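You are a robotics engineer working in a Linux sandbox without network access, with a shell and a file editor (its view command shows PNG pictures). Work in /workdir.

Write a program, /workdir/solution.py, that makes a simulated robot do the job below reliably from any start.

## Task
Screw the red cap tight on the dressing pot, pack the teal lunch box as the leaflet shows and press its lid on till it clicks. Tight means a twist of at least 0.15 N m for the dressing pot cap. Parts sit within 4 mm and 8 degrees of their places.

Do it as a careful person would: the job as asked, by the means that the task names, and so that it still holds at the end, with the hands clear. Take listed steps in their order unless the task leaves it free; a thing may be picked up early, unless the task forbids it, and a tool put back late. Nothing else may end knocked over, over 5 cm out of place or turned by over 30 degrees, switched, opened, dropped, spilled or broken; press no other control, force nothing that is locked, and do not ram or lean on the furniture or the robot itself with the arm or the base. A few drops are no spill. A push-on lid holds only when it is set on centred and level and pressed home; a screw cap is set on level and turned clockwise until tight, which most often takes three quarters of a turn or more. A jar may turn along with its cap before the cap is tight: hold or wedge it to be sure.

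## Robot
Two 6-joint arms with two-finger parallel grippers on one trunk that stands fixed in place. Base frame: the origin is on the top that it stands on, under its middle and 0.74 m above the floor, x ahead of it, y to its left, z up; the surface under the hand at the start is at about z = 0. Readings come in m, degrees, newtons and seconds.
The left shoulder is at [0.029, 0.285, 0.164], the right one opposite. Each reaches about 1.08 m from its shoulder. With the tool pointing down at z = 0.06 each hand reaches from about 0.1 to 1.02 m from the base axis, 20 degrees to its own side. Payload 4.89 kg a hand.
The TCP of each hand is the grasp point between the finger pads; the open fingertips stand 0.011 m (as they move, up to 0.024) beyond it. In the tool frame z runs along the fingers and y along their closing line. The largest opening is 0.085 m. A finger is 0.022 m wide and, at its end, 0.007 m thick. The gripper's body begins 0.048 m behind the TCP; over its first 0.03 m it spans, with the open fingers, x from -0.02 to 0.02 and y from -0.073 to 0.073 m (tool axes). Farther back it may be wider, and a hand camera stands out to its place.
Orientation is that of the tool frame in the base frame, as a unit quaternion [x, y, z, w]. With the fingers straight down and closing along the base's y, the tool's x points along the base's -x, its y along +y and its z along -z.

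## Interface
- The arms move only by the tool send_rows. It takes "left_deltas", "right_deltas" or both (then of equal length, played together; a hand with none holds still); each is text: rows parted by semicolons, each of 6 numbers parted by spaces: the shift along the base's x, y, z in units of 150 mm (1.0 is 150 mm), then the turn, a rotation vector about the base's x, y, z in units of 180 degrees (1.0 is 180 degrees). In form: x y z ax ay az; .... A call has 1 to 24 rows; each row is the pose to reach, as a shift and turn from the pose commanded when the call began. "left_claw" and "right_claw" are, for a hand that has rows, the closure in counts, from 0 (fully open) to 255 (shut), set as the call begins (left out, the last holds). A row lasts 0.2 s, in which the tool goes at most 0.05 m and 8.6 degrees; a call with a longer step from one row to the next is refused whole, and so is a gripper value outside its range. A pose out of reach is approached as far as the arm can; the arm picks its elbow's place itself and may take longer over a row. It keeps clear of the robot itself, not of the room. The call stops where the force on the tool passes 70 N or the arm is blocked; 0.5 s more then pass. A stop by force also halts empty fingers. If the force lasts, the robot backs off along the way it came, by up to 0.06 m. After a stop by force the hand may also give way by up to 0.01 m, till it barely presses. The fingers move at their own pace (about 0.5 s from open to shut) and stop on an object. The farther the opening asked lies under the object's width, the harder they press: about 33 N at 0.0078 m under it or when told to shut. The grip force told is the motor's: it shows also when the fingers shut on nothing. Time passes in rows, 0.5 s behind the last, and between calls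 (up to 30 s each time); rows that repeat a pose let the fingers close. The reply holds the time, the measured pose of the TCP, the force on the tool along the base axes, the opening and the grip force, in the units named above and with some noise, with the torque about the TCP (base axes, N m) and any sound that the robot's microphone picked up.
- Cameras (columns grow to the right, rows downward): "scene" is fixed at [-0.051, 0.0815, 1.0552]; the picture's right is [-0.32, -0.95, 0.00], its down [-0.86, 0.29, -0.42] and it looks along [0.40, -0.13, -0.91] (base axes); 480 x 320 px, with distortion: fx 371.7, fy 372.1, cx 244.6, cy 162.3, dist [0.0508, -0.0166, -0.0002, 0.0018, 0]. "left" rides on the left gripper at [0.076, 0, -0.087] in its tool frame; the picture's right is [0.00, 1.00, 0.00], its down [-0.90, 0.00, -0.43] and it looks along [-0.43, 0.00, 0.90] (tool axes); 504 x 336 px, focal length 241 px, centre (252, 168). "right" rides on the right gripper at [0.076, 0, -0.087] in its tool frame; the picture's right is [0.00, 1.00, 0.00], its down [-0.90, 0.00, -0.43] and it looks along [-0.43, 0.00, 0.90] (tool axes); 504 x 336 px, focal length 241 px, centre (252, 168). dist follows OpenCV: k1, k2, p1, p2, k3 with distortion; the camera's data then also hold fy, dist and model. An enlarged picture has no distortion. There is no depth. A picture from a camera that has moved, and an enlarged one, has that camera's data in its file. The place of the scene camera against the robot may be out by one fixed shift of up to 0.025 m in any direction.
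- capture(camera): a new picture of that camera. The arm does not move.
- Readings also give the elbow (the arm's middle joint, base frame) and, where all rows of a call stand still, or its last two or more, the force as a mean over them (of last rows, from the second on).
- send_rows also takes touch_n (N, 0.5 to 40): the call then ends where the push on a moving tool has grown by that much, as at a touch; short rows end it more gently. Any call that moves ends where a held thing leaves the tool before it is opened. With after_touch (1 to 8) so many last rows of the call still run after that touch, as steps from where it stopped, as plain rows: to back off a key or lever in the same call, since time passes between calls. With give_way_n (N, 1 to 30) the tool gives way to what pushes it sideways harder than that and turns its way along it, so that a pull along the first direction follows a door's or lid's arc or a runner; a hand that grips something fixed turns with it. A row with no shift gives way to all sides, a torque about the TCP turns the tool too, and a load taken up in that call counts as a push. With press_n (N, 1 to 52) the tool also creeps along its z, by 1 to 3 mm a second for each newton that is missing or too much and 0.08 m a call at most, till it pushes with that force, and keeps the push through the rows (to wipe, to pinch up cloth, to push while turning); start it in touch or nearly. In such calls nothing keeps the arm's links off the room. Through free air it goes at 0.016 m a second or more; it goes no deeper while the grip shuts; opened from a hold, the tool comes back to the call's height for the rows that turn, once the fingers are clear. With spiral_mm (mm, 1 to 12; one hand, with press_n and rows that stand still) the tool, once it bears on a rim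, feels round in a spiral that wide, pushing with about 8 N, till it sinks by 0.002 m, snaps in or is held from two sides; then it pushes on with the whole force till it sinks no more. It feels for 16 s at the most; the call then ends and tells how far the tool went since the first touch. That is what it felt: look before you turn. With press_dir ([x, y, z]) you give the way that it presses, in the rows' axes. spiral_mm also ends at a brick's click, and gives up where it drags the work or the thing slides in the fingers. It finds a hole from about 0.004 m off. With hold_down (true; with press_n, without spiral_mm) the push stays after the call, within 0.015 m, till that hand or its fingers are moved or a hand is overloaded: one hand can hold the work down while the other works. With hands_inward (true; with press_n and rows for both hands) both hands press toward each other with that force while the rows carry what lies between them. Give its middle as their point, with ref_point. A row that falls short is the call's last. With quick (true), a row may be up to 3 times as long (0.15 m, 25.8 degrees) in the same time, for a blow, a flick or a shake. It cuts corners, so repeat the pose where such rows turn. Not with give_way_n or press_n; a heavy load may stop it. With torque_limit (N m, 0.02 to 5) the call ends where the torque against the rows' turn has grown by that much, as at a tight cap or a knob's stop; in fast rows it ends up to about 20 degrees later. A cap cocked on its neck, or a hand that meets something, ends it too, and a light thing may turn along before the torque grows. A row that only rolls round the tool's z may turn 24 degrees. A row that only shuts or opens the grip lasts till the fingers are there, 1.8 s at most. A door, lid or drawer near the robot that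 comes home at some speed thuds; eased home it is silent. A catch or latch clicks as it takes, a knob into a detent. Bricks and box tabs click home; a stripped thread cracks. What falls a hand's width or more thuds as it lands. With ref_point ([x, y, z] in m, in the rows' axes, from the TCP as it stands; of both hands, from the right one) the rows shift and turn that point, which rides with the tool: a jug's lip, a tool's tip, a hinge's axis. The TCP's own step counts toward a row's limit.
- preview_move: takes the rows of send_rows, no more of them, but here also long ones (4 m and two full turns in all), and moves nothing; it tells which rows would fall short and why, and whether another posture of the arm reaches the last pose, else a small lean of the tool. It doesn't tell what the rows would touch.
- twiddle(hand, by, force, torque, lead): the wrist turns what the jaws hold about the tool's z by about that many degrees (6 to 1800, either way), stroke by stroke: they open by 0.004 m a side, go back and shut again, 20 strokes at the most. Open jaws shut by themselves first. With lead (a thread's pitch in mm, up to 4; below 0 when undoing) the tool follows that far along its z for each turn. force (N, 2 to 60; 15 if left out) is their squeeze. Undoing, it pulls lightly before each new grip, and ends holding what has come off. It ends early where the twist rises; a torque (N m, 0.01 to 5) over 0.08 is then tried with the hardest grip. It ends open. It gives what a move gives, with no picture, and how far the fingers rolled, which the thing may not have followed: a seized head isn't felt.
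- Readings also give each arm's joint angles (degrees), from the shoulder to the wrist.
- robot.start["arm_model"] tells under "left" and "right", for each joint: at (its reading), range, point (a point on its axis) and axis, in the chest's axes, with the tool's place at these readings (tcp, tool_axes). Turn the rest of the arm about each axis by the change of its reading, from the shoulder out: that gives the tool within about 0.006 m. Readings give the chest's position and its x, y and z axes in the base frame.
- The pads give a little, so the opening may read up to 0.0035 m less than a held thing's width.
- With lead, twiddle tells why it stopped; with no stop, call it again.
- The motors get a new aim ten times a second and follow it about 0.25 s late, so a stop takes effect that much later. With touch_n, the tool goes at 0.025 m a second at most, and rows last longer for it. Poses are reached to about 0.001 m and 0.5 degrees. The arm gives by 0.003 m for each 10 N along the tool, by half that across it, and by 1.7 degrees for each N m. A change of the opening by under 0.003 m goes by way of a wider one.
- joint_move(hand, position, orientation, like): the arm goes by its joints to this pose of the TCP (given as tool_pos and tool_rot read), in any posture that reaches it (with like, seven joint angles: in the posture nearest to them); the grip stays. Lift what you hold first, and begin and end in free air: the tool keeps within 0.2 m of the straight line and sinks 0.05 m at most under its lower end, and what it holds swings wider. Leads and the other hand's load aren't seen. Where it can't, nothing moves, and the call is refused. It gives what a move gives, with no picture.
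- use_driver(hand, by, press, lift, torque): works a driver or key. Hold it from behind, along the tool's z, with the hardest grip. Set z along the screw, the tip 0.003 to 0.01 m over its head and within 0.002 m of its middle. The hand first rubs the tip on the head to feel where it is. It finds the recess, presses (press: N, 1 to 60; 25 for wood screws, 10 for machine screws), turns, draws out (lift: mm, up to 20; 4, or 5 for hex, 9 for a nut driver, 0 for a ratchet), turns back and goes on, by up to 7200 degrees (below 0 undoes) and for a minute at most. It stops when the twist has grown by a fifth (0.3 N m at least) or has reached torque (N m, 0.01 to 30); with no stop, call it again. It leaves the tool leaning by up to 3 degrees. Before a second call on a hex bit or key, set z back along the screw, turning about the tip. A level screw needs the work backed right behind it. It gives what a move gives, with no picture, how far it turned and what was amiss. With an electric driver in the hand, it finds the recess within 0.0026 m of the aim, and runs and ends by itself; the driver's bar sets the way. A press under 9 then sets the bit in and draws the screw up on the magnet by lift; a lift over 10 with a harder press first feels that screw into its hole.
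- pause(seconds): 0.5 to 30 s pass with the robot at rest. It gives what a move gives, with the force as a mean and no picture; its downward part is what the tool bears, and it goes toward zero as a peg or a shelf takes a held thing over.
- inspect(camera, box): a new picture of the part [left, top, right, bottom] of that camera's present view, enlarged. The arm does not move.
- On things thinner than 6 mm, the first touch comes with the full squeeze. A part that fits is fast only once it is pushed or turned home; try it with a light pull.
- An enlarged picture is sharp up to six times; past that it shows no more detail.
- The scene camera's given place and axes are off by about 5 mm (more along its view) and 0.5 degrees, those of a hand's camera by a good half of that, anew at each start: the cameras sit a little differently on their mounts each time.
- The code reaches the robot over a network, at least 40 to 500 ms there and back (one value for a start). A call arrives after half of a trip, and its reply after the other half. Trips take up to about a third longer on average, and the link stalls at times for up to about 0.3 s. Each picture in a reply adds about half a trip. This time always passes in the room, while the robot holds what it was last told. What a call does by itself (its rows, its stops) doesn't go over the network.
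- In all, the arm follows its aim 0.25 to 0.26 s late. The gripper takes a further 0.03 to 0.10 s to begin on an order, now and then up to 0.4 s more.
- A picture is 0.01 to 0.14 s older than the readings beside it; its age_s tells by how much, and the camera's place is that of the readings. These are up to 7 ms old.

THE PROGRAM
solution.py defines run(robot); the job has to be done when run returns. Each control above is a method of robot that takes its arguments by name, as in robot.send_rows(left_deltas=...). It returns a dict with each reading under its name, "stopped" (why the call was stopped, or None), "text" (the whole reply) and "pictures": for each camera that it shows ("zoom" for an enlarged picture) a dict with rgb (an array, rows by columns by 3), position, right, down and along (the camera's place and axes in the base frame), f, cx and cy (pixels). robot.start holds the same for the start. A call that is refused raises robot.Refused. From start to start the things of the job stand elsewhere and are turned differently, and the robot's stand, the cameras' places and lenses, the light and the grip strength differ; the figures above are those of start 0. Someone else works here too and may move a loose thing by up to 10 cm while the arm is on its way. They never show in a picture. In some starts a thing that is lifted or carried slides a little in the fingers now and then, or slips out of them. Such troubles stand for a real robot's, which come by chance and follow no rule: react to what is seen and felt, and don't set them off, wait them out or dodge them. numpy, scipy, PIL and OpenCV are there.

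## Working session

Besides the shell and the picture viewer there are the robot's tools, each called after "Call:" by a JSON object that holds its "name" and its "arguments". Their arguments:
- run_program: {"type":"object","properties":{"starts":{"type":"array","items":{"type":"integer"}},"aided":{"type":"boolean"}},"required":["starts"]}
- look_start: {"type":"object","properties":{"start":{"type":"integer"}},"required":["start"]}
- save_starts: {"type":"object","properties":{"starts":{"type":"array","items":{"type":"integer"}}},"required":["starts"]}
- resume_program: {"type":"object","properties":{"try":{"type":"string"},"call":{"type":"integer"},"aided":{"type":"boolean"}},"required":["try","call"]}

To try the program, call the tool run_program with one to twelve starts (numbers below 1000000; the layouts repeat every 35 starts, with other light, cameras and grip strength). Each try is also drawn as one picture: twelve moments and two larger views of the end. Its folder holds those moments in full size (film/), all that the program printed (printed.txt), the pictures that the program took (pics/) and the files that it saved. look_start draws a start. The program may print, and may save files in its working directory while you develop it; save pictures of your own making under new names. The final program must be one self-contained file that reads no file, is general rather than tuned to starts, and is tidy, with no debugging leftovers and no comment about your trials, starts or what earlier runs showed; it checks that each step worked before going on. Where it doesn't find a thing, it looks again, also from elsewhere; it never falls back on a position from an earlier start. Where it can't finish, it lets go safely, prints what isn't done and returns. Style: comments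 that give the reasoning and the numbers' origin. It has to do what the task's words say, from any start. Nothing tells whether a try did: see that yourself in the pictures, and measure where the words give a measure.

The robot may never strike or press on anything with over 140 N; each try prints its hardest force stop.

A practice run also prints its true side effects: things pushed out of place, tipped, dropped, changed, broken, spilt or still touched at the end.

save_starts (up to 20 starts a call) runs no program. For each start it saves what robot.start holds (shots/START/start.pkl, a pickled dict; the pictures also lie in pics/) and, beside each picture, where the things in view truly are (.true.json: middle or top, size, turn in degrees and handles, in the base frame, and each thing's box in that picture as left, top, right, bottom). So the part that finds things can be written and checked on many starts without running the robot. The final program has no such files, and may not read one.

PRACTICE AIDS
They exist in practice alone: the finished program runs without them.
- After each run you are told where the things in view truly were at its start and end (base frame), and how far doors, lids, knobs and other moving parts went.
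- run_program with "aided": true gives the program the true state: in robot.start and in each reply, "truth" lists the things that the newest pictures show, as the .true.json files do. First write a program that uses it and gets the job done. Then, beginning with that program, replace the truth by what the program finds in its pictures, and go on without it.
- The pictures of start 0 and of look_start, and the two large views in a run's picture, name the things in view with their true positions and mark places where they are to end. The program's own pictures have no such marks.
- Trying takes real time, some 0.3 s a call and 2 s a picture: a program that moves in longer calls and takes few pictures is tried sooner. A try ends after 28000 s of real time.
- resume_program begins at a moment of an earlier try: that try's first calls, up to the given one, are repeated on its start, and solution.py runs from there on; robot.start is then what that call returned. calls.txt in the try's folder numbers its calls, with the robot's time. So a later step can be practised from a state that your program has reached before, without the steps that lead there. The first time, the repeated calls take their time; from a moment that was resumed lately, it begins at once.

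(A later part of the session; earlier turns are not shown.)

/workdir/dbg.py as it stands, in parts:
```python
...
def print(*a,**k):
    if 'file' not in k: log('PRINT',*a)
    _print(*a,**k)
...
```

Call:
{"name": "run_program", "arguments": {"starts": [210,211,212,213,214,215,216,217,218,219,220,221]}}

```text
start 210: the program ran to its end; ended at 832 s after 454 calls; force stops 0; side effects: none; picture: runs/038_start210/film.png
truly, at the start (base frame, m): teal lunch box middle [0.278, 0.027, 0.033], turned -94.0 degrees; ice brick middle [0.169, 0.275, 0.015], turned 69.0 degrees; salad tub middle [0.454, 0.272, 0.026], turned 2.0 degrees; chickpea tub middle [0.218, -0.131, 0.034], turned 109.0 degrees; dressing pot middle [0.128, -0.235, 0.021], turned -86.0 degrees; lunch fork middle [0.282, 0.25, 0.02], turned -90.0 degrees; lunch box lid middle [0.371, -0.367, 0.024], turned 177.0 degrees; lunch box leaflet middle [0.559, -0.015, 0.133], turned -93.0 degrees; white lunch box board middle [0.306, 0.25, 0.008], turned -90.0 degrees; grey lunch box board middle [0.306, -0.265, 0.004], turned -90.0 degrees
truly, at the end (base frame, m): teal lunch box middle [0.28, 0.028, 0.033], turned -94.0 degrees; salad tub middle [0.268, 0.061, 0.04], turned 86.0 degrees; chickpea tub middle [0.234, -0.035, 0.032], turned -94.0 degrees; dressing pot middle [0.287, -0.039, 0.032], turned 163.0 degrees; lunch fork middle [0.331, 0.024, 0.05], turned -94.0 degrees; dressing pot cap middle [0.287, -0.039, 0.058], turned -62.0 degrees; lunch box lid middle [0.28, 0.028, 0.074], turned -94.0 degrees; white lunch box board middle [0.306, 0.25, 0.008], turned -90.0 degrees; lunch box leaflet middle [0.559, -0.015, 0.133], turned -93.0 degrees; grey lunch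 box board middle [0.306, -0.265, 0.004], turned -90.0 degrees
Setback: the cap slipped out of the fingers.
Setback: the cap slipped out of the fingers.
The lunch box is packed and shut.

start 211: the program ran to its end; ended at 672 s after 361 calls; force stops 0; side effects: none; picture: runs/038_start211/film.png
truly, at the start (base frame, m): teal lunch box middle [0.204, 0.092, 0.033], turned -174.0 degrees; ice brick middle [0.381, 0.203, 0.012], turned -132.0 degrees; salad tub middle [0.448, 0.412, 0.028], turned -124.0 degrees; chickpea tub middle [0.299, -0.03, 0.033], turned -8.0 degrees; dressing pot middle [0.154, -0.031, 0.028], turned -141.0 degrees; lunch fork middle [0.333, 0.353, 0.02], turned -89.0 degrees; dressing pot cap middle [0.236, -0.163, 0.015], turned -105.0 degrees; lunch box lid middle [0.428, -0.242, 0.025], turned 94.0 degrees; lunch box leaflet middle [0.606, 0.1, 0.133], turned -90.0 degrees; white lunch box board middle [0.357, 0.353, 0.008], turned -89.0 degrees; grey lunch box board middle [0.356, -0.165, 0.004], turned -90.0 degrees
truly, at the end (base frame, m): teal lunch box middle [0.205, 0.092, 0.033], turned -173.0 degrees; salad tub middle [0.235, 0.11, 0.04], turned 6.0 degrees; chickpea tub middle [0.135, 0.124, 0.032], turned 6.0 degrees; dressing pot middle [0.14, 0.073, 0.032], turned -152.0 degrees; lunch fork middle [0.211, 0.042, 0.05], turned -174.0 degrees; dressing pot cap middle [0.14, 0.073, 0.058], turned -169.0 degrees; lunch box lid middle [0.205, 0.092, 0.074], turned -173.0 degrees; grey lunch box board middle [0.356, -0.165, 0.004], turned -90.0 degrees; white lunch box board middle [0.357, 0.353, 0.008], turned -89.0 degrees; lunch box leaflet middle [0.606, 0.1, 0.133], turned -90.0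 degrees
The lunch box is packed and shut.

start 212: the program ran to its end; ended at 872 s after 466 calls; force stops 0; side effects: none; picture: runs/038_start212/film.png
truly, at the start (base frame, m): teal lunch box middle [0.372, 0.114, 0.033], turned -87.0 degrees; ice brick middle [0.21, 0.325, 0.014], turned -179.0 degrees; salad tub middle [0.463, 0.438, 0.028], turned -179.0 degrees; chickpea tub middle [0.195, 0.053, 0.028], turned 59.0 degrees; dressing pot middle [0.208, -0.237, 0.032], turned 171.0 degrees; lunch fork middle [0.33, 0.363, 0.02], turned -89.0 degrees; dressing pot cap middle [0.21, -0.08, 0.012], turned 180.0 degrees; lunch box lid middle [0.384, -0.123, 0.026], turned 87.0 degrees; lunch box leaflet middle [0.606, 0.082, 0.133], turned -88.0 degrees; grey lunch box board middle [0.356, -0.165, 0.004], turned -90.0 degrees; white lunch box board middle [0.354, 0.364, 0.008], turned -89.0 degrees
truly, at the end (base frame, m): teal lunch box middle [0.372, 0.114, 0.033], turned -87.0 degrees; salad tub middle [0.357, 0.146, 0.04], turned -87.0 degrees; chickpea tub middle [0.336, 0.046, 0.032], turned 94.0 degrees; lunch fork middle [0.423, 0.116, 0.05], turned -87.0 degrees; dressing pot cap middle [0.388, 0.048, 0.058], turned -37.0 degrees; lunch box lid middle [0.372, 0.114, 0.074], turned 93.0 degrees; grey lunch box board middle [0.356, -0.165, 0.004], turned -90.0 degrees; lunch box leaflet middle [0.606, 0.082, 0.133], turned -88.0 degrees; white lunch box board middle [0.354, 0.364, 0.008], turned -89.0 degrees
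Setback: the fingers shut to 0 mm instead of 44 mm.
The lunch box is packed and shut.

start 213: the program ran to its end; ended at 730 s after 403 calls; force stops 0; side effects: none; picture: runs/038_start213/film.png
truly, at the start (base frame, m): teal lunch box middle [0.189, 0.054, 0.033], turned 175.0 degrees; ice brick middle [0.053, 0.219, 0.008], turned -104.0 degrees; salad tub middle [0.401, 0.348, 0.028], turned -9.0 degrees; chickpea tub middle [0.059, -0.295, 0.028], turned 7.0 degrees; lunch fork middle [0.286, 0.316, 0.02], turned -90.0 degrees; dressing pot cap middle [0.1, -0.072, 0.007], turned -86.0 degrees; lunch box lid middle [0.35, -0.228, 0.026], turned -92.0 degrees; lunch box leaflet middle [0.567, 0.029, 0.133], turned -90.0 degrees; white lunch box board middle [0.31, 0.316, 0.008], turned -90.0 degrees; grey lunch box board middle [0.31, -0.227, 0.004], turned -92.0 degrees
truly, at the end (base frame, m): teal lunch box middle [0.19, 0.056, 0.033], turned 175.0 degrees; salad tub middle [0.224, 0.067, 0.04], turned 174.0 degrees; chickpea tub middle [0.13, 0.102, 0.032], turned -5.0 degrees; dressing pot middle [0.123, 0.051, 0.032], turned -84.0 degrees; lunch fork middle [0.187, 0.004, 0.05], turned 175.0 degrees; dressing pot cap middle [0.123, 0.051, 0.058], turned -27.0 degrees; lunch box lid middle [0.19, 0.056, 0.074], turned 175.0 degrees; white lunch box board middle [0.31, 0.316, 0.008], turned -90.0 degrees; lunch box leaflet middle [0.567, 0.029, 0.133], turned -90.0 degrees; grey lunch box board middle [0.31, -0.227, 0.004], turned -92.0 degrees
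The lunch box is packed and shut.

start 214: the program ran to its end; ended at 786 s after 427 calls; force stops 0; side effects: none; picture: runs/038_start214/film.png
truly, at the start (base frame, m): teal lunch box middle [0.183, -0.012, 0.033], turned -9.0 degrees; ice brick middle [0.096, 0.162, 0.008], turned 12.0 degrees; salad tub middle [0.381, 0.145, 0.028], turned 96.0 degrees; chickpea tub middle [0.408, -0.044, 0.028], turned -118.0 degrees; dressing pot middle [0.006, -0.256, 0.028], turned 148.0 degrees; lunch fork middle [0.282, 0.2, 0.02], turned -90.0 degrees; dressing pot cap middle [0.228, -0.338, 0.015], turned 63.0 degrees; lunch box lid middle [0.344, -0.337, 0.026], turned -91.0 degrees; lunch box leaflet middle [0.573, -0.072, 0.133], turned -90.0 degrees; grey lunch box board middle [0.304, -0.336, 0.004], turned -91.0 degrees; white lunch box board middle [0.306, 0.2, 0.008], turned -90.0 degrees
truly, at the end (base frame, m): teal lunch box middle [0.184, -0.01, 0.033], turned -9.0 degrees; salad tub middle [0.151, -0.019, 0.04], turned 171.0 degrees; chickpea tub middle [0.244, -0.06, 0.032], turned 172.0 degrees; lunch fork middle [0.191, 0.041, 0.05], turned -9.0 degrees; lunch box lid middle [0.184, -0.01, 0.074], turned 171.0 degrees; white lunch box board middle [0.306, 0.2, 0.008], turned -90.0 degrees; lunch box leaflet middle [0.573, -0.072, 0.133], turned -90.0 degrees; grey lunch box board middle [0.304, -0.336, 0.004], turned -91.0 degrees
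The lunch box is packed and shut.

start 215: the program ran to its end; ended at 764 s after 486 calls; force stops 0; side effects: none; picture: runs/038_start215/film.png
truly, at the start (base frame, m): teal lunch box middle [0.352, 0.004, 0.033], turned 16.0 degrees; ice brick middle [0.231, 0.183, 0.016], turned -70.0 degrees; salad tub middle [0.417, 0.349, 0.028], turned 158.0 degrees; chickpea tub middle [0.109, 0.02, 0.028], turned 20.0 degrees; dressing pot middle [0.164, -0.157, 0.028], turned -27.0 degrees; lunch fork middle [0.306, 0.251, 0.02], turned -89.0 degrees; lunch box lid middle [0.367, -0.249, 0.026], turned -108.0 degrees; lunch box leaflet middle [0.607, 0.012, 0.133], turned -88.0 degrees; grey lunch box board middle [0.356, -0.269, 0.004], turned -89.0 degrees; white lunch box board middle [0.33, 0.251, 0.008], turned -89.0 degrees
truly, at the end (base frame, m): teal lunch box middle [0.352, 0.004, 0.033], turned 16.0 degrees; salad tub middle [0.326, -0.018, 0.04], turned -164.0 degrees; chickpea tub middle [0.427, -0.017, 0.032], turned -164.0 degrees; dressing pot middle [0.413, 0.033, 0.032], turned 175.0 degrees; lunch fork middle [0.338, 0.054, 0.05], turned 16.0 degrees; dressing pot cap middle [0.413, 0.033, 0.058], turned 56.0 degrees; lunch box lid middle [0.352, 0.004, 0.074], turned 16.0 degrees; lunch box leaflet middle [0.607, 0.012, 0.133], turned -88.0 degrees; grey lunch box board middle [0.356, -0.269, 0.004], turned -89.0 degrees; white lunch box board middle [0.331, 0.252, 0.008], turned -89.0 degrees
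Setback: the fork does not lie in the fingers as it should.
The lunch box is packed and shut.

start 216: the program ran to its end; ended at 752 s after 425 calls; force stops 0; side effects: none; picture: runs/038_start216/film.png
truly, at the start (base frame, m): teal lunch box middle [0.344, 0.002, 0.033], turned -87.0 degrees; ice brick middle [0.231, 0.185, 0.016], turned -69.0 degrees; salad tub middle [0.438, 0.327, 0.028], turned -172.0 degrees; chickpea tub middle [0.175, 0.03, 0.028], turned 32.0 degrees; dressing pot middle [0.211, -0.279, 0.033], turned 143.0 degrees; lunch fork middle [0.332, 0.269, 0.02], turned -85.0 degrees; dressing pot cap middle [0.242, -0.37, 0.015], turned 158.0 degrees; lunch box lid middle [0.418, -0.342, 0.026], turned 83.0 degrees; lunch box leaflet middle [0.606, 0.0, 0.133], turned -90.0 degrees; white lunch box board middle [0.356, 0.271, 0.008], turned -85.0 degrees; grey lunch box board middle [0.356, -0.265, 0.004], turned -90.0 degrees
truly, at the end (base frame, m): teal lunch box middle [0.346, 0.003, 0.033], turned -87.0 degrees; salad tub middle [0.33, 0.032, 0.04], turned 93.0 degrees; chickpea tub middle [0.31, -0.065, 0.032], turned -87.0 degrees; dressing pot middle [0.361, -0.063, 0.032], turned 157.0 degrees; lunch fork middle [0.397, 0.006, 0.05], turned -87.0 degrees; dressing pot cap middle [0.361, -0.063, 0.058], turned 82.0 degrees; lunch box lid middle [0.346, 0.003, 0.074], turned 93.0 degrees; grey lunch box board middle [0.356, -0.265, 0.004], turned -90.0 degrees; lunch box leaflet middle [0.606, 0.0, 0.133], turned -90.0 degrees; white lunch box board middle [0.356, 0.271, 0.008], turned -85.0 degrees
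The lunch box is packed and shut.

start 217: the program ran to its end; ended at 802 s after 507 calls; force stops 0; side effects: none; picture: runs/038_start217/film.png
truly, at the start (base frame, m): teal lunch box middle [0.281, -0.066, 0.033], turned -86.0 degrees; ice brick middle [0.11, 0.086, 0.014], turned 172.0 degrees; salad tub middle [0.396, 0.216, 0.027], turned -69.0 degrees; chickpea tub middle [0.208, -0.494, 0.032], turned 111.0 degrees; dressing pot middle [0.244, -0.287, 0.036], turned 41.0 degrees; dressing pot cap middle [0.036, -0.19, 0.007], turned 29.0 degrees; lunch box lid middle [0.404, -0.331, 0.026], turned 82.0 degrees; lunch box leaflet middle [0.609, -0.062, 0.133], turned -90.0 degrees; grey lunch box board middle [0.356, -0.365, 0.004], turned -90.0 degrees
truly, at the end (base frame, m): teal lunch box middle [0.283, -0.065, 0.033], turned -86.0 degrees; salad tub middle [0.266, -0.035, 0.04], turned 94.0 degrees; chickpea tub middle [0.248, -0.134, 0.032], turned -87.0 degrees; dressing pot middle [0.299, -0.131, 0.032], turned -137.0 degrees; lunch fork middle [0.335, -0.061, 0.05], turned -86.0 degrees; dressing pot cap middle [0.299, -0.131, 0.058], turned 77.0 degrees; lunch box lid middle [0.283, -0.065, 0.074], turned -86.0 degrees; white lunch box board middle [0.257, 0.167, 0.008], turned -91.0 degrees; lunch box leaflet middle [0.609, -0.062, 0.133], turned -90.0 degrees; grey lunch box board middle [0.356, -0.365, 0.004], turned -90.0 degrees
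Setback: the fork does not sit in its place.
Setback: the lid slipped out of the fingers.
The lunch box is packed and shut.

start 218: the program ran to its end; ended at 892 s after 601 calls; force stops 0; side effects: none; picture: runs/038_start218/film.png
truly, at the start (base frame, m): teal lunch box middle [0.217, 0.039, 0.033], turned -179.0 degrees; ice brick middle [0.216, 0.336, 0.015], turned 110.0 degrees; salad tub middle [0.456, 0.34, 0.028], turned -169.0 degrees; chickpea tub middle [0.401, -0.044, 0.028], turned 50.0 degrees; dressing pot middle [0.115, -0.083, 0.028], turned 13.0 degrees; lunch fork middle [0.332, 0.25, 0.02], turned -90.0 degrees; dressing pot cap middle [0.204, -0.293, 0.012], turned 11.0 degrees; lunch box lid middle [0.388, -0.302, 0.026], turned -92.0 degrees; lunch box leaflet middle [0.6, -0.04, 0.133], turned -89.0 degrees; grey lunch box board middle [0.348, -0.301, 0.004], turned -92.0 degrees; white lunch box board middle [0.356, 0.25, 0.008], turned -90.0 degrees
truly, at the end (base frame, m): teal lunch box middle [0.218, 0.041, 0.033], turned -179.0 degrees; salad tub middle [0.251, 0.057, 0.04], turned -179.0 degrees; chickpea tub middle [0.151, 0.081, 0.032], turned 1.0 degrees; dressing pot middle [0.152, 0.029, 0.032], turned 79.0 degrees; lunch fork middle [0.22, -0.011, 0.05], turned -179.0 degrees; dressing pot cap middle [0.152, 0.029, 0.058], turned -129.0 degrees; lunch box lid middle [0.218, 0.041, 0.074], turned 1.0 degrees; white lunch box board middle [0.356, 0.25, 0.008], turned -90.0 degrees; lunch box leaflet middle [0.6, -0.04, 0.133], turned -89.0 degrees; grey lunch box board middle [0.333, -0.279, 0.004], turned -91.0 degrees
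Setback: the cap slipped out of the fingers.
Setback: the cap slipped out of the fingers.
Setback: the fingers shut to 0 mm instead of 44 mm.
Setback: the chickpea tub slipped out of the fingers.
The lunch box is packed and shut.

start 219: the program ran to its end; ended at 859 s after 545 calls; force stops 0; side effects: none; picture: runs/038_start219/film.png
truly, at the start (base frame, m): teal lunch box middle [0.215, -0.08, 0.033], turned -107.0 degrees; ice brick middle [0.314, 0.118, 0.016], turned -24.0 degrees; salad tub middle [0.356, 0.24, 0.028], turned 176.0 degrees; chickpea tub middle [0.418, -0.109, 0.028], turned -179.0 degrees; dressing pot middle [0.457, -0.228, 0.033], turned -51.0 degrees; lunch fork middle [0.242, 0.194, 0.02], turned -102.0 degrees; lunch box lid middle [0.412, -0.466, 0.026], turned 82.0 degrees; lunch box leaflet middle [0.605, -0.048, 0.133], turned -91.0 degrees; grey lunch box board middle [0.355, -0.36, 0.004], turned -92.0 degrees
truly, at the end (base frame, m): teal lunch box middle [0.187, -0.004, 0.033], turned -105.0 degrees; salad tub middle [0.18, 0.031, 0.04], turned 75.0 degrees; chickpea tub middle [0.13, -0.057, 0.032], turned -105.0 degrees; dressing pot middle [0.18, -0.071, 0.032], turned 87.0 degrees; lunch fork middle [0.236, -0.016, 0.05], turned -105.0 degrees; dressing pot cap middle [0.18, -0.071, 0.058], turned -68.0 degrees; lunch box lid middle [0.187, -0.004, 0.074], turned -105.0 degrees; grey lunch box board middle [0.355, -0.36, 0.004], turned -92.0 degrees; white lunch box board middle [0.265, 0.189, 0.008], turned -102.0 degrees; lunch box leaflet middle [0.605, -0.048, 0.133], turned -91.0 degrees
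Setback: the fork does not sit in its place.
Setback: the fork cannot be moved to where it is needed.
The lunch box is packed and shut.

start 220: the program ran to its end; ended at 702 s after 405 calls; force stops 0; side effects: none; picture: runs/038_start220/film.png
truly, at the start (base frame, m): teal lunch box middle [0.37, 0.07, 0.033], turned -13.0 degrees; ice brick middle [0.161, 0.244, 0.013], turned 41.0 degrees; salad tub middle [0.42, 0.365, 0.028], turned 94.0 degrees; chickpea tub middle [0.138, 0.095, 0.028], turned 124.0 degrees; dressing pot middle [0.128, -0.253, 0.028], turned 22.0 degrees; lunch fork middle [0.306, 0.299, 0.02], turned -100.0 degrees; dressing pot cap middle [0.225, -0.35, 0.007], turned 61.0 degrees; lunch box lid middle [0.371, -0.206, 0.026], turned 176.0 degrees; lunch box leaflet middle [0.609, 0.046, 0.133], turned -89.0 degrees; white lunch box board middle [0.329, 0.295, 0.008], turned -100.0 degrees; grey lunch box board middle [0.356, -0.165, 0.004], turned -90.0 degrees
truly, at the end (base frame, m): teal lunch box middle [0.37, 0.071, 0.033], turned -13.0 degrees; salad tub middle [0.336, 0.063, 0.04], turned -12.0 degrees; chickpea tub middle [0.425, 0.018, 0.032], turned -13.0 degrees; dressing pot middle [0.437, 0.068, 0.032], turned -47.0 degrees; lunch fork middle [0.38, 0.121, 0.05], turned -13.0 degrees; dressing pot cap middle [0.437, 0.068, 0.058], turned -42.0 degrees; lunch box lid middle [0.37, 0.071, 0.074], turned -12.0 degrees; grey lunch box board middle [0.356, -0.165, 0.004], turned -90.0 degrees; lunch box leaflet middle [0.609, 0.046, 0.133], turned -89.0 degrees; white lunch box board middle [0.329, 0.295, 0.008], turned -100.0 degrees
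Setback: the chickpea tub has moved.
The lunch box is packed and shut.

start 221: the program ran to its end; ended at 741 s after 460 calls; force stops 0; side effects: none; picture: runs/038_start221/film.png
truly, at the start (base frame, m): teal lunch box middle [0.378, -0.007, 0.033], turned 59.0 degrees; ice brick middle [0.113, 0.185, 0.012], turned -125.0 degrees; salad tub middle [0.418, 0.302, 0.028], turned 19.0 degrees; chickpea tub middle [0.129, -0.257, 0.028], turned 119.0 degrees; dressing pot middle [0.259, -0.431, 0.021], turned -2.0 degrees; lunch fork middle [0.273, 0.266, 0.02], turned -96.0 degrees; dressing pot cap middle [0.223, -0.158, 0.012], turned -167.0 degrees; lunch box lid middle [0.396, -0.265, 0.026], turned -90.0 degrees; lunch box leaflet middle [0.62, -0.022, 0.133], turned -90.0 degrees; grey lunch box board middle [0.356, -0.265, 0.004], turned -90.0 degrees; white lunch box board middle [0.297, 0.263, 0.008], turned -96.0 degrees
truly, at the end (base frame, m): teal lunch box middle [0.38, -0.005, 0.033], turned 59.0 degrees; salad tub middle [0.375, -0.04, 0.04], turned 59.0 degrees; chickpea tub middle [0.451, 0.031, 0.032], turned 59.0 degrees; dressing pot middle [0.406, 0.058, 0.032], turned 80.0 degrees; lunch fork middle [0.336, 0.022, 0.05], turned 58.0 degrees; dressing pot cap middle [0.406, 0.058, 0.058], turned -147.0 degrees; lunch box lid middle [0.38, -0.005, 0.074], turned -121.0 degrees; lunch box leaflet middle [0.62, -0.022, 0.133], turned -90.0 degrees; grey lunch box board middle [0.356, -0.265, 0.004], turned -90.0 degrees; white lunch box board middle [0.297, 0.263, 0.008], turned -96.0 degrees
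Setback: the cap slipped out of the fingers.
The lunch box is packed and shut.
```

```bash
cd /workdir; cat > chk.py <<'E'
import numpy as np,sys
P=dict(s=(-32,-14.4,40,180),c=(66.5,-40.25,32,180),p=(66.6,11.4,32,0),k=(66.6,11.4,58,0),f=(0,51.6,50,360),l=(0,0,74,180))
for line in sys.stdin:
    w=line.split('|'); h=w[0].split(); b=np.array(h[1:],float); a=np.radians(b[2]); R=np.array([[np.cos(a),np.sin(a)],[-np.sin(a),np.cos(a)]]); out=[]
    for it in w[1:]:
        k,*v=it.split(); v=np.array(v,float); d=np.append(R@(v[:2]-b[:2]),v[2])-P[k][:3]; per=P[k][3]
        out.append(f"{k} {np.linalg.norm(d):.1f}mm"+(f" {(v[3]-b[2]+per/2)%per-per/2:+.0f}d" if per else ''))
    print(h[0],' | '.join(out))
E
python chk.py <<'E'
210 280 28 -94|s 268 61 40 86|c 234 -35 32 -94|k 287 -39 58|f 331 24 50 -94|l 280 28 74 -94
211 205 92 -173|s 235 110 40 6|c 135 124 32 6|k 140 73 58|f 211 42 50 -174|l 205 92 74 -173
212 372 114 -87|s 357 146 40 -87|c 336 46 32 94|k 388 48 58|f 423 116 50 -87|l 372 114 74 93
213 190 56 175|s 224 67 40 174|c 130 102 32 -5|k 123 51 58|f 187 4 50 175|l 190 56 74 175
214 184 -10 -9|s 151 -19 40 171|c 244 -60 32 172|f 191 41 50 -9|l 184 -10 74 171
215 352 4 16|s 326 -18 40 -164|c 427 -17 32 -164|k 413 33 58|f 338 54 50 16|l 352 4 74 16
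216 346 3 -87|s 330 32 40 93|c 310 -65 32 -87|k 361 -63 58|f 397 6 50 -87|l 346 3 74 93
217 283 -65 -86|s 266 -35 40 94|c 248 -134 32 -87|k 299 -131 58|f 335 -61 50 -86|l 283 -65 74 -86
218 218 41 -179|s 251 57 40 -179|c 151 81 32 1|k 152 29 58|f 220 -11 50 -179|l 218 41 74 1
219 187 -4 -105|s 180 31 40 75|c 130 -57 32 -105|k 180 -71 58|f 236 -16 50 -105|l 187 -4 74 -105
220 370 71 -13|s 336 63 40 -12|c 425 18 32 -13|k 437 68 58|f 380 121 50 -13|l 370 71 74 -12
221 380 -5 59|s 375 -40 40 59|c 451 31 32 59|k 406 58 58|f 336 22 50 58|l 380 -5 74 -121
E
ls runs/038_start214 runs/038_start214/pics | tail -12
```

```text
210 s 0.2mm +0d | c 1.3mm +0d | k 0.4mm | f 0.6mm +0d | l 0.0mm +0d
211 s 0.2mm -1d | c 0.9mm -1d | k 0.5mm | f 1.2mm -1d | l 0.0mm +0d
212 s 1.3mm +0d | c 0.9mm +1d | k 1.1mm | f 0.9mm +0d | l 0.0mm +0d
213 s 1.0mm -1d | c 2.7mm +0d | k 0.6mm | f 1.6mm +0d | l 0.0mm +0d
214 s 0.9mm +0d | c 0.6mm +1d | f 1.1mm +0d | l 0.0mm +0d
215 s 1.0mm +0d | c 0.6mm +0d | k 0.3mm | f 0.5mm +0d | l 0.0mm +0d
216 s 2.2mm +0d | c 0.9mm +0d | k 0.2mm | f 0.6mm +0d | l 0.0mm +0d
217 s 1.0mm +0d | c 0.5mm -1d | k 0.4mm | f 0.7mm +0d | l 0.0mm +0d
218 s 1.6mm +0d | c 0.9mm +0d | k 0.7mm | f 1.2mm +0d | l 0.0mm +0d
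219 s 1.4mm +0d | c 1.2mm +0d | k 0.8mm | f 1.6mm +0d | l 0.0mm +0d
220 s 1.2mm +1d | c 1.4mm +0d | k 1.0mm | f 1.6mm +0d | l 0.0mm +1d
221 s 0.9mm +0d | c 2.3mm +0d | k 1.5mm | f 0.5mm -1d | l 0.0mm +0d
444_right.json
444_right.png
445_zoom.json
445_zoom.png
448_right.json
448_right.png
456_right.json
456_right.png
473_zoom.json
473_zoom.png
476_zoom.json
476_zoom.png
```

Call:
{"name": "run_program", "arguments": {"starts": [222,223,224,225,226,227,228,229,230,231,232,239]}}

```text
start 222: the program ran to its end; ended at 870 s after 452 calls; force stops 0; side effects: none; picture: runs/039_start222/film.png
truly, at the start (base frame, m): teal lunch box middle [0.384, -0.048, 0.033], turned 98.0 degrees; ice brick middle [0.229, 0.176, 0.016], turned 179.0 degrees; salad tub middle [0.406, 0.171, 0.028], turned 83.0 degrees; chickpea tub middle [0.191, -0.021, 0.028], turned -133.0 degrees; dressing pot middle [0.358, -0.477, 0.028], turned -178.0 degrees; lunch fork middle [0.325, 0.205, 0.02], turned -95.0 degrees; dressing pot cap middle [0.231, -0.361, 0.015], turned -67.0 degrees; lunch box lid middle [0.396, -0.315, 0.026], turned -90.0 degrees; lunch box leaflet middle [0.62, -0.053, 0.133], turned -89.0 degrees; grey lunch box board middle [0.356, -0.315, 0.004], turned -90.0 degrees; white lunch box board middle [0.349, 0.203, 0.008], turned -95.0 degrees
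truly, at the end (base frame, m): teal lunch box middle [0.387, -0.048, 0.033], turned 98.0 degrees; salad tub middle [0.406, -0.077, 0.04], turned -82.0 degrees; chickpea tub middle [0.418, 0.024, 0.032], turned -82.0 degrees; dressing pot middle [0.367, 0.016, 0.032], turned -92.0 degrees; lunch fork middle [0.336, -0.056, 0.05], turned 98.0 degrees; dressing pot cap middle [0.367, 0.016, 0.058], turned -109.0 degrees; lunch box lid middle [0.387, -0.048, 0.074], turned -82.0 degrees; grey lunch box board middle [0.356, -0.315, 0.004], turned -90.0 degrees; lunch box leaflet middle [0.62, -0.053, 0.133], turned -89.0 degrees; white lunch box board middle [0.349, 0.203, 0.008], turned -95.0 degrees
Setback: the ice brick does not sit in its place.
The lunch box is packed and shut.

start 223: the program ran to its end; ended at 626 s after 418 calls; force stops 0; side effects: none; picture: runs/039_start223/film.png
truly, at the start (base frame, m): teal lunch box middle [0.345, 0.026, 0.033], turned -88.0 degrees; ice brick middle [0.346, 0.2, 0.016], turned 6.0 degrees; salad tub middle [0.367, 0.335, 0.028], turned -60.0 degrees; chickpea tub middle [0.231, -0.273, 0.036], turned 1.0 degrees; dressing pot middle [0.176, -0.029, 0.028], turned -154.0 degrees; lunch fork middle [0.255, 0.282, 0.02], turned -94.0 degrees; dressing pot cap middle [0.254, -0.39, 0.014], turned -178.0 degrees; lunch box lid middle [0.396, -0.265, 0.026], turned -90.0 degrees; lunch box leaflet middle [0.605, -0.059, 0.133], turned -89.0 degrees; grey lunch box board middle [0.356, -0.265, 0.004], turned -90.0 degrees; white lunch box board middle [0.278, 0.28, 0.008], turned -94.0 degrees
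truly, at the end (base frame, m): teal lunch box middle [0.346, 0.026, 0.033], turned -88.0 degrees; salad tub middle [0.33, 0.056, 0.04], turned -88.0 degrees; lunch fork middle [0.398, 0.028, 0.05], turned -87.0 degrees; lunch box lid middle [0.346, 0.026, 0.074], turned -88.0 degrees; white lunch box board middle [0.278, 0.28, 0.008], turned -94.0 degrees; lunch box leaflet middle [0.605, -0.059, 0.133], turned -89.0 degrees; grey lunch box board middle [0.356, -0.265, 0.004], turned -90.0 degrees
The lunch box is packed and shut.

start 224: the program ran to its end; ended at 669 s after 388 calls; force stops 0; side effects: none; picture: runs/039_start224/film.png
truly, at the start (base frame, m): teal lunch box middle [0.374, 0.11, 0.033], turned -73.0 degrees; ice brick middle [0.05, 0.212, 0.008], turned -55.0 degrees; salad tub middle [0.464, 0.432, 0.028], turned 135.0 degrees; chickpea tub middle [0.204, 0.064, 0.028], turned -56.0 degrees; dressing pot middle [0.157, -0.089, 0.028], turned 175.0 degrees; lunch fork middle [0.33, 0.366, 0.02], turned -84.0 degrees; dressing pot cap middle [0.169, -0.253, 0.007], turned 25.0 degrees; lunch box lid middle [0.404, -0.222, 0.026], turned -178.0 degrees; lunch box leaflet middle [0.618, 0.111, 0.133], turned -89.0 degrees; white lunch box board middle [0.354, 0.368, 0.008], turned -84.0 degrees; grey lunch box board middle [0.356, -0.165, 0.004], turned -90.0 degrees
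truly, at the end (base frame, m): teal lunch box middle [0.374, 0.11, 0.033], turned -73.0 degrees; salad tub middle [0.35, 0.137, 0.04], turned -73.0 degrees; chickpea tub middle [0.357, 0.035, 0.032], turned -73.0 degrees; dressing pot middle [0.405, 0.05, 0.032], turned 99.0 degrees; lunch fork middle [0.423, 0.125, 0.05], turned -72.0 degrees; dressing pot cap middle [0.405, 0.05, 0.058], turned 154.0 degrees; lunch box lid middle [0.374, 0.11, 0.074], turned -73.0 degrees; grey lunch box board middle [0.356, -0.165, 0.004], turned -90.0 degrees; lunch box leaflet middle [0.618, 0.111, 0.133], turned -89.0 degrees; white lunch box board middle [0.354, 0.368, 0.008], turned -84.0 degrees
The lunch box is packed and shut.

start 225: the program ran to its end; ended at 718 s after 422 calls; force stops 0; side effects: none; picture: runs/039_start225/film.png
truly, at the start (base frame, m): teal lunch box middle [0.208, -0.101, 0.033], turned -3.0 degrees; ice brick middle [0.22, 0.241, 0.015], turned 26.0 degrees; salad tub middle [0.496, 0.209, 0.027], turned -120.0 degrees; chickpea tub middle [0.41, -0.09, 0.028], turned -104.0 degrees; dressing pot middle [0.335, -0.221, 0.032], turned 13.0 degrees; lunch fork middle [0.332, 0.15, 0.02], turned -90.0 degrees; dressing pot cap middle [0.143, -0.224, 0.007], turned 134.0 degrees; lunch box lid middle [0.407, -0.469, 0.026], turned 76.0 degrees; lunch box leaflet middle [0.606, -0.1, 0.133], turned -90.0 degrees; white lunch box board middle [0.356, 0.15, 0.008], turned -90.0 degrees; grey lunch box board middle [0.359, -0.361, 0.004], turned -89.0 degrees
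truly, at the end (base frame, m): teal lunch box middle [0.208, -0.101, 0.033], turned -2.0 degrees; salad tub middle [0.177, -0.114, 0.04], turned -3.0 degrees; chickpea tub middle [0.275, -0.143, 0.032], turned -2.0 degrees; dressing pot middle [0.276, -0.092, 0.032], turned -25.0 degrees; lunch fork middle [0.211, -0.049, 0.05], turned -2.0 degrees; dressing pot cap middle [0.276, -0.092, 0.058], turned 179.0 degrees; lunch box lid middle [0.208, -0.101, 0.074], turned 178.0 degrees; white lunch box board middle [0.356, 0.15, 0.008], turned -90.0 degrees; grey lunch box board middle [0.359, -0.361, 0.004], turned -89.0 degrees; lunch box leaflet middle [0.606, -0.1, 0.133], turned -90.0 degrees
Setback: the dressing pot has moved.
Setback: the ice brick slipped out of the fingers.
The lunch box is packed and shut.

start 226: the program ran to its end; ended at 798 s after 422 calls; force stops 0; side effects: none; picture: runs/039_start226/film.png
truly, at the start (base frame, m): teal lunch box middle [0.373, -0.055, 0.033], turned -109.0 degrees; ice brick middle [0.177, 0.103, 0.013], turned -125.0 degrees; salad tub middle [0.446, 0.305, 0.027], turned 94.0 degrees; chickpea tub middle [0.147, -0.081, 0.028], turned -18.0 degrees; dressing pot middle [0.235, -0.36, 0.036], turned -32.0 degrees; lunch fork middle [0.292, 0.239, 0.02], turned -80.0 degrees; dressing pot cap middle [0.406, -0.488, 0.007], turned 83.0 degrees; lunch box lid middle [0.396, -0.315, 0.026], turned -90.0 degrees; lunch box leaflet middle [0.61, -0.053, 0.133], turned -92.0 degrees; grey lunch box board middle [0.356, -0.315, 0.004], turned -90.0 degrees; white lunch box board middle [0.315, 0.243, 0.008], turned -80.0 degrees
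truly, at the end (base frame, m): teal lunch box middle [0.374, -0.055, 0.033], turned -109.0 degrees; salad tub middle [0.371, -0.021, 0.04], turned 72.0 degrees; chickpea tub middle [0.314, -0.105, 0.032], turned -109.0 degrees; dressing pot middle [0.363, -0.122, 0.032], turned 43.0 degrees; lunch fork middle [0.422, -0.072, 0.05], turned -109.0 degrees; dressing pot cap middle [0.363, -0.122, 0.058], turned 178.0 degrees; lunch box lid middle [0.374, -0.055, 0.074], turned -108.0 degrees; grey lunch box board middle [0.356, -0.315, 0.004], turned -90.0 degrees; lunch box leaflet middle [0.61, -0.053, 0.133], turned -92.0 degrees; white lunch box board middle [0.315, 0.243, 0.008], turned -80.0 degrees
Setback: the fingers met something on their way to the cap.
The lunch box is packed and shut.

start 227: the program ran to its end; ended at 638 s after 389 calls; force stops 0; side effects: none; picture: runs/039_start227/film.png
truly, at the start (base frame, m): teal lunch box middle [0.375, 0.114, 0.033], turned 131.0 degrees; ice brick middle [0.132, 0.077, 0.008], turned -26.0 degrees; salad tub middle [0.391, 0.443, 0.028], turned -140.0 degrees; chickpea tub middle [0.197, -0.072, 0.033], turned 41.0 degrees; dressing pot middle [0.176, -0.164, 0.021], turned -84.0 degrees; lunch fork middle [0.286, 0.37, 0.02], turned -92.0 degrees; dressing pot cap middle [0.244, -0.326, 0.007], turned 99.0 degrees; lunch box lid middle [0.396, -0.147, 0.026], turned -87.0 degrees; lunch box leaflet middle [0.609, 0.123, 0.133], turned -90.0 degrees; grey lunch box board middle [0.356, -0.149, 0.004], turned -87.0 degrees; white lunch box board middle [0.31, 0.37, 0.008], turned -92.0 degrees
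truly, at the end (base frame, m): teal lunch box middle [0.376, 0.115, 0.033], turned 132.0 degrees; salad tub middle [0.408, 0.1, 0.04], turned -49.0 degrees; chickpea tub middle [0.361, 0.193, 0.032], turned 132.0 degrees; dressing pot middle [0.323, 0.158, 0.032], turned -98.0 degrees; dressing pot cap middle [0.323, 0.158, 0.058], turned 176.0 degrees; lunch box lid middle [0.376, 0.115, 0.074], turned -48.0 degrees; grey lunch box board middle [0.356, -0.149, 0.004], turned -87.0 degrees; lunch box leaflet middle [0.609, 0.123, 0.133], turned -90.0 degrees; white lunch box board middle [0.31, 0.37, 0.008], turned -92.0 degrees
The lunch box is packed and shut.

start 228: the program ran to its end; ended at 703 s after 414 calls; force stops 0; side effects: none; picture: runs/039_start228/film.png
truly, at the start (base frame, m): teal lunch box middle [0.219, 0.091, 0.033], turned 162.0 degrees; ice brick middle [0.227, 0.431, 0.016], turned -116.0 degrees; salad tub middle [0.415, 0.417, 0.028], turned 173.0 degrees; chickpea tub middle [0.244, -0.183, 0.036], turned 175.0 degrees; dressing pot middle [0.129, -0.257, 0.028], turned -64.0 degrees; lunch fork middle [0.311, 0.359, 0.02], turned -98.0 degrees; dressing pot cap middle [0.412, -0.049, 0.015], turned 1.0 degrees; lunch box lid middle [0.382, -0.207, 0.026], turned 84.0 degrees; lunch box leaflet middle [0.621, 0.154, 0.133], turned -89.0 degrees; white lunch box board middle [0.335, 0.356, 0.008], turned -98.0 degrees; grey lunch box board middle [0.353, -0.164, 0.004], turned -87.0 degrees
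truly, at the end (base frame, m): teal lunch box middle [0.222, 0.092, 0.033], turned 162.0 degrees; salad tub middle [0.257, 0.097, 0.04], turned 162.0 degrees; chickpea tub middle [0.17, 0.152, 0.032], turned 162.0 degrees; dressing pot middle [0.154, 0.101, 0.032], turned 157.0 degrees; lunch fork middle [0.208, 0.043, 0.05], turned 162.0 degrees; dressing pot cap middle [0.154, 0.101, 0.058], turned -51.0 degrees; lunch box lid middle [0.222, 0.092, 0.074], turned 162.0 degrees; grey lunch box board middle [0.353, -0.164, 0.004], turned -87.0 degrees; white lunch box board middle [0.335, 0.356, 0.008], turned -98.0 degrees; lunch box leaflet middle [0.621, 0.154, 0.133], turned -89.0 degrees
Setback: the ice brick does not sit in its place.
The lunch box is packed and shut.

start 229: the program ran to its end; ended at 580 s after 386 calls; force stops 0; side effects: none; picture: runs/039_start229/film.png
truly, at the start (base frame, m): teal lunch box middle [0.189, 0.056, 0.033], turned 23.0 degrees; ice brick middle [0.042, 0.234, 0.008], turned -157.0 degrees; salad tub middle [0.378, 0.391, 0.028], turned 1.0 degrees; chickpea tub middle [0.164, -0.195, 0.034], turned -167.0 degrees; dressing pot middle [0.096, -0.111, 0.028], turned -75.0 degrees; lunch fork middle [0.285, 0.297, 0.02], turned -89.0 degrees; dressing pot cap middle [0.022, -0.255, 0.007], turned 36.0 degrees; lunch box lid middle [0.298, -0.359, 0.025], turned 22.0 degrees; lunch box leaflet middle [0.556, 0.05, 0.133], turned -90.0 degrees; white lunch box board middle [0.309, 0.297, 0.008], turned -89.0 degrees; grey lunch box board middle [0.306, -0.215, 0.004], turned -90.0 degrees
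truly, at the end (base frame, m): teal lunch box middle [0.188, 0.056, 0.033], turned 23.0 degrees; salad tub middle [0.166, 0.03, 0.04], turned 23.0 degrees; chickpea tub middle [0.265, 0.046, 0.032], turned 24.0 degrees; dressing pot middle [0.245, 0.093, 0.032], turned -43.0 degrees; lunch fork middle [0.168, 0.103, 0.05], turned 24.0 degrees; dressing pot cap middle [0.245, 0.093, 0.058], turned -23.0 degrees; lunch box lid middle [0.188, 0.056, 0.074], turned -157.0 degrees; white lunch box board middle [0.309, 0.297, 0.008], turned -89.0 degrees; grey lunch box board middle [0.306, -0.215, 0.004], turned -90.0 degrees; lunch box leaflet middle [0.556, 0.05, 0.133], turned -90.0 degrees
The lunch box is packed and shut.

start 230: the program ran to its end; ended at 657 s after 414 calls; force stops 0; side effects: none; picture: runs/039_start230/film.png
truly, at the start (base frame, m): teal lunch box middle [0.25, -0.032, 0.033], turned 87.0 degrees; ice brick middle [0.226, 0.177, 0.016], turned 43.0 degrees; salad tub middle [0.455, 0.349, 0.028], turned -173.0 degrees; chickpea tub middle [0.396, 0.031, 0.028], turned -164.0 degrees; dressing pot middle [0.442, -0.065, 0.028], turned -114.0 degrees; lunch fork middle [0.329, 0.248, 0.02], turned -86.0 degrees; dressing pot cap middle [0.228, -0.389, 0.015], turned -146.0 degrees; lunch box lid middle [0.394, -0.298, 0.026], turned -86.0 degrees; lunch box leaflet middle [0.606, 0.0, 0.133], turned -90.0 degrees; white lunch box board middle [0.352, 0.25, 0.008], turned -86.0 degrees
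truly, at the end (base frame, m): teal lunch box middle [0.252, -0.031, 0.033], turned 88.0 degrees; salad tub middle [0.265, -0.064, 0.04], turned 88.0 degrees; chickpea tub middle [0.294, 0.033, 0.032], turned -92.0 degrees; lunch fork middle [0.202, -0.029, 0.05], turned 88.0 degrees; dressing pot cap middle [0.243, 0.036, 0.058], turned 114.0 degrees; lunch box lid middle [0.252, -0.031, 0.074], turned 87.0 degrees; grey lunch box board middle [0.354, -0.301, 0.004], turned -86.0 degrees; lunch box leaflet middle [0.606, 0.0, 0.133], turned -90.0 degrees; white lunch box board middle [0.353, 0.25, 0.008], turned -86.0 degrees
The lunch box is packed and shut.

start 231: the program ran to its end; ended at 622 s after 392 calls; force stops 0; side effects: none; picture: runs/039_start231/film.png
truly, at the start (base frame, m): teal lunch box middle [0.377, -0.106, 0.033], turned -171.0 degrees; ice brick middle [0.223, 0.102, 0.016], turned -77.0 degrees; salad tub middle [0.417, 0.112, 0.028], turned -99.0 degrees; chickpea tub middle [0.263, -0.249, 0.036], turned 22.0 degrees; dressing pot middle [0.087, -0.116, 0.028], turned 140.0 degrees; lunch fork middle [0.324, 0.127, 0.02], turned -99.0 degrees; dressing pot cap middle [0.197, -0.092, 0.007], turned -179.0 degrees; lunch box lid middle [0.389, -0.433, 0.026], turned 97.0 degrees; lunch box leaflet middle [0.606, -0.1, 0.133], turned -90.0 degrees; white lunch box board middle [0.348, 0.123, 0.008], turned -99.0 degrees; grey lunch box board middle [0.356, -0.365, 0.004], turned -90.0 degrees
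truly, at the end (base frame, m): teal lunch box middle [0.378, -0.107, 0.033], turned -171.0 degrees; salad tub middle [0.406, -0.089, 0.04], turned 9.0 degrees; chickpea tub middle [0.307, -0.08, 0.032], turned -170.0 degrees; dressing pot middle [0.314, -0.129, 0.032], turned -152.0 degrees; lunch fork middle [0.386, -0.158, 0.05], turned -171.0 degrees; dressing pot cap middle [0.314, -0.129, 0.058], turned 37.0 degrees; lunch box lid middle [0.378, -0.107, 0.074], turned 9.0 degrees; white lunch box board middle [0.348, 0.123, 0.008], turned -99.0 degrees; lunch box leaflet middle [0.606, -0.1, 0.133], turned -90.0 degrees; grey lunch box board middle [0.356, -0.365, 0.004], turned -90.0 degrees
Setback: the fingers shut to 0 mm instead of 44 mm.
The lunch box is packed and shut.

start 232: the program ran to its end; ended at 1743 s after 628 calls; force stops 0; side effects: none; picture: runs/039_start232/film.png
truly, at the start (base frame, m): teal lunch box middle [0.219, 0.016, 0.033], turned 81.0 degrees; salad tub middle [0.389, 0.057, 0.02], turned 14.0 degrees; chickpea tub middle [0.164, -0.181, 0.028], turned -21.0 degrees; dressing pot middle [0.228, -0.448, 0.028], turned -39.0 degrees; lunch fork middle [0.332, 0.25, 0.02], turned -90.0 degrees; dressing pot cap middle [0.237, -0.361, 0.015], turned 7.0 degrees; lunch box lid middle [0.4, -0.341, 0.025], turned -174.0 degrees; lunch box leaflet middle [0.62, -0.004, 0.133], turned -91.0 degrees; grey lunch box board middle [0.356, -0.265, 0.004], turned -90.0 degrees; white lunch box board middle [0.356, 0.25, 0.008], turned -90.0 degrees
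truly, at the end (base frame, m): teal lunch box middle [0.219, 0.016, 0.033], turned 81.0 degrees; ice brick middle [0.352, 0.138, 0.014], turned -173.0 degrees; salad tub middle [0.372, 0.064, 0.02], turned 6.0 degrees; chickpea tub middle [0.164, -0.181, 0.028], turned -21.0 degrees; dressing pot middle [0.379, -0.103, 0.028], turned 173.0 degrees; lunch fork middle [0.332, 0.25, 0.02], turned -90.0 degrees; dressing pot cap middle [0.379, -0.103, 0.054], turned 178.0 degrees; lunch box lid middle [0.4, -0.341, 0.025], turned -174.0 degrees; white lunch box board middle [0.356, 0.25, 0.008], turned -90.0 degrees; lunch box leaflet middle [0.62, -0.004, 0.133], turned -91.0 degrees; grey lunch box board middle [0.356, -0.265, 0.004], turned -90.0 degrees
Setback: the fingertips find no hold on the ice brick.
Setback: the ice brick does not come to lie as it is needed.
Setback: the ice brick does not come to lie as it is needed.
Setback: the fingers met something on their way to the ice brick.
Setback: the fingers met something on their way to the ice brick.
Setback: the fingers met something on their way to the ice brick.
Setback: the fingers met something on their way to the ice brick.
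Setback: the fingers met something on their way to the ice brick.
Setback: the fingers met something on their way to the ice brick.
Setback: the fingers met something on their way to the ice brick.
Setback: the fingers met something on their way to the ice brick.
Setback: the fingers met something on their way to the ice brick.
Not done: pack the ice brick, pack the salad tub, pack the capped dressing pot, pack the chickpea tub, pack the fork, check the packing, press the lid on.

start 239: the program ran to its end; ended at 957 s after 506 calls; force stops 0; side effects: none; picture: runs/039_start239/film.png
truly, at the start (base frame, m): teal lunch box middle [0.324, 0.032, 0.033], turned 165.0 degrees; ice brick middle [0.138, 0.246, 0.013], turned -176.0 degrees; salad tub middle [0.394, 0.31, 0.028], turned 93.0 degrees; chickpea tub middle [0.105, 0.146, 0.028], turned -32.0 degrees; dressing pot middle [0.098, -0.051, 0.028], turned -18.0 degrees; lunch fork middle [0.278, 0.323, 0.02], turned -86.0 degrees; dressing pot cap middle [0.191, -0.337, 0.014], turned 177.0 degrees; lunch box lid middle [0.393, -0.28, 0.026], turned -12.0 degrees; grey lunch box board middle [0.311, -0.226, 0.004], turned -89.0 degrees; lunch box leaflet middle [0.556, 0.05, 0.133], turned -90.0 degrees; white lunch box board middle [0.302, 0.325, 0.008], turned -86.0 degrees
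truly, at the end (base frame, m): teal lunch box middle [0.232, -0.003, 0.033], turned 167.0 degrees; lunch fork middle [0.219, -0.054, 0.05], turned 167.0 degrees; lunch box lid middle [0.232, -0.003, 0.074], turned 167.0 degrees; grey lunch box board middle [0.311, -0.227, 0.004], turned -89.0 degrees; lunch box leaflet middle [0.556, 0.05, 0.133], turned -90.0 degrees; white lunch box board middle [0.302, 0.325, 0.008], turned -86.0 degrees
Setback: the fingers shut to 0 mm instead of 55 mm.
Setback: the fingers shut to 0 mm instead of 55 mm.
The lunch box is packed and shut.
```

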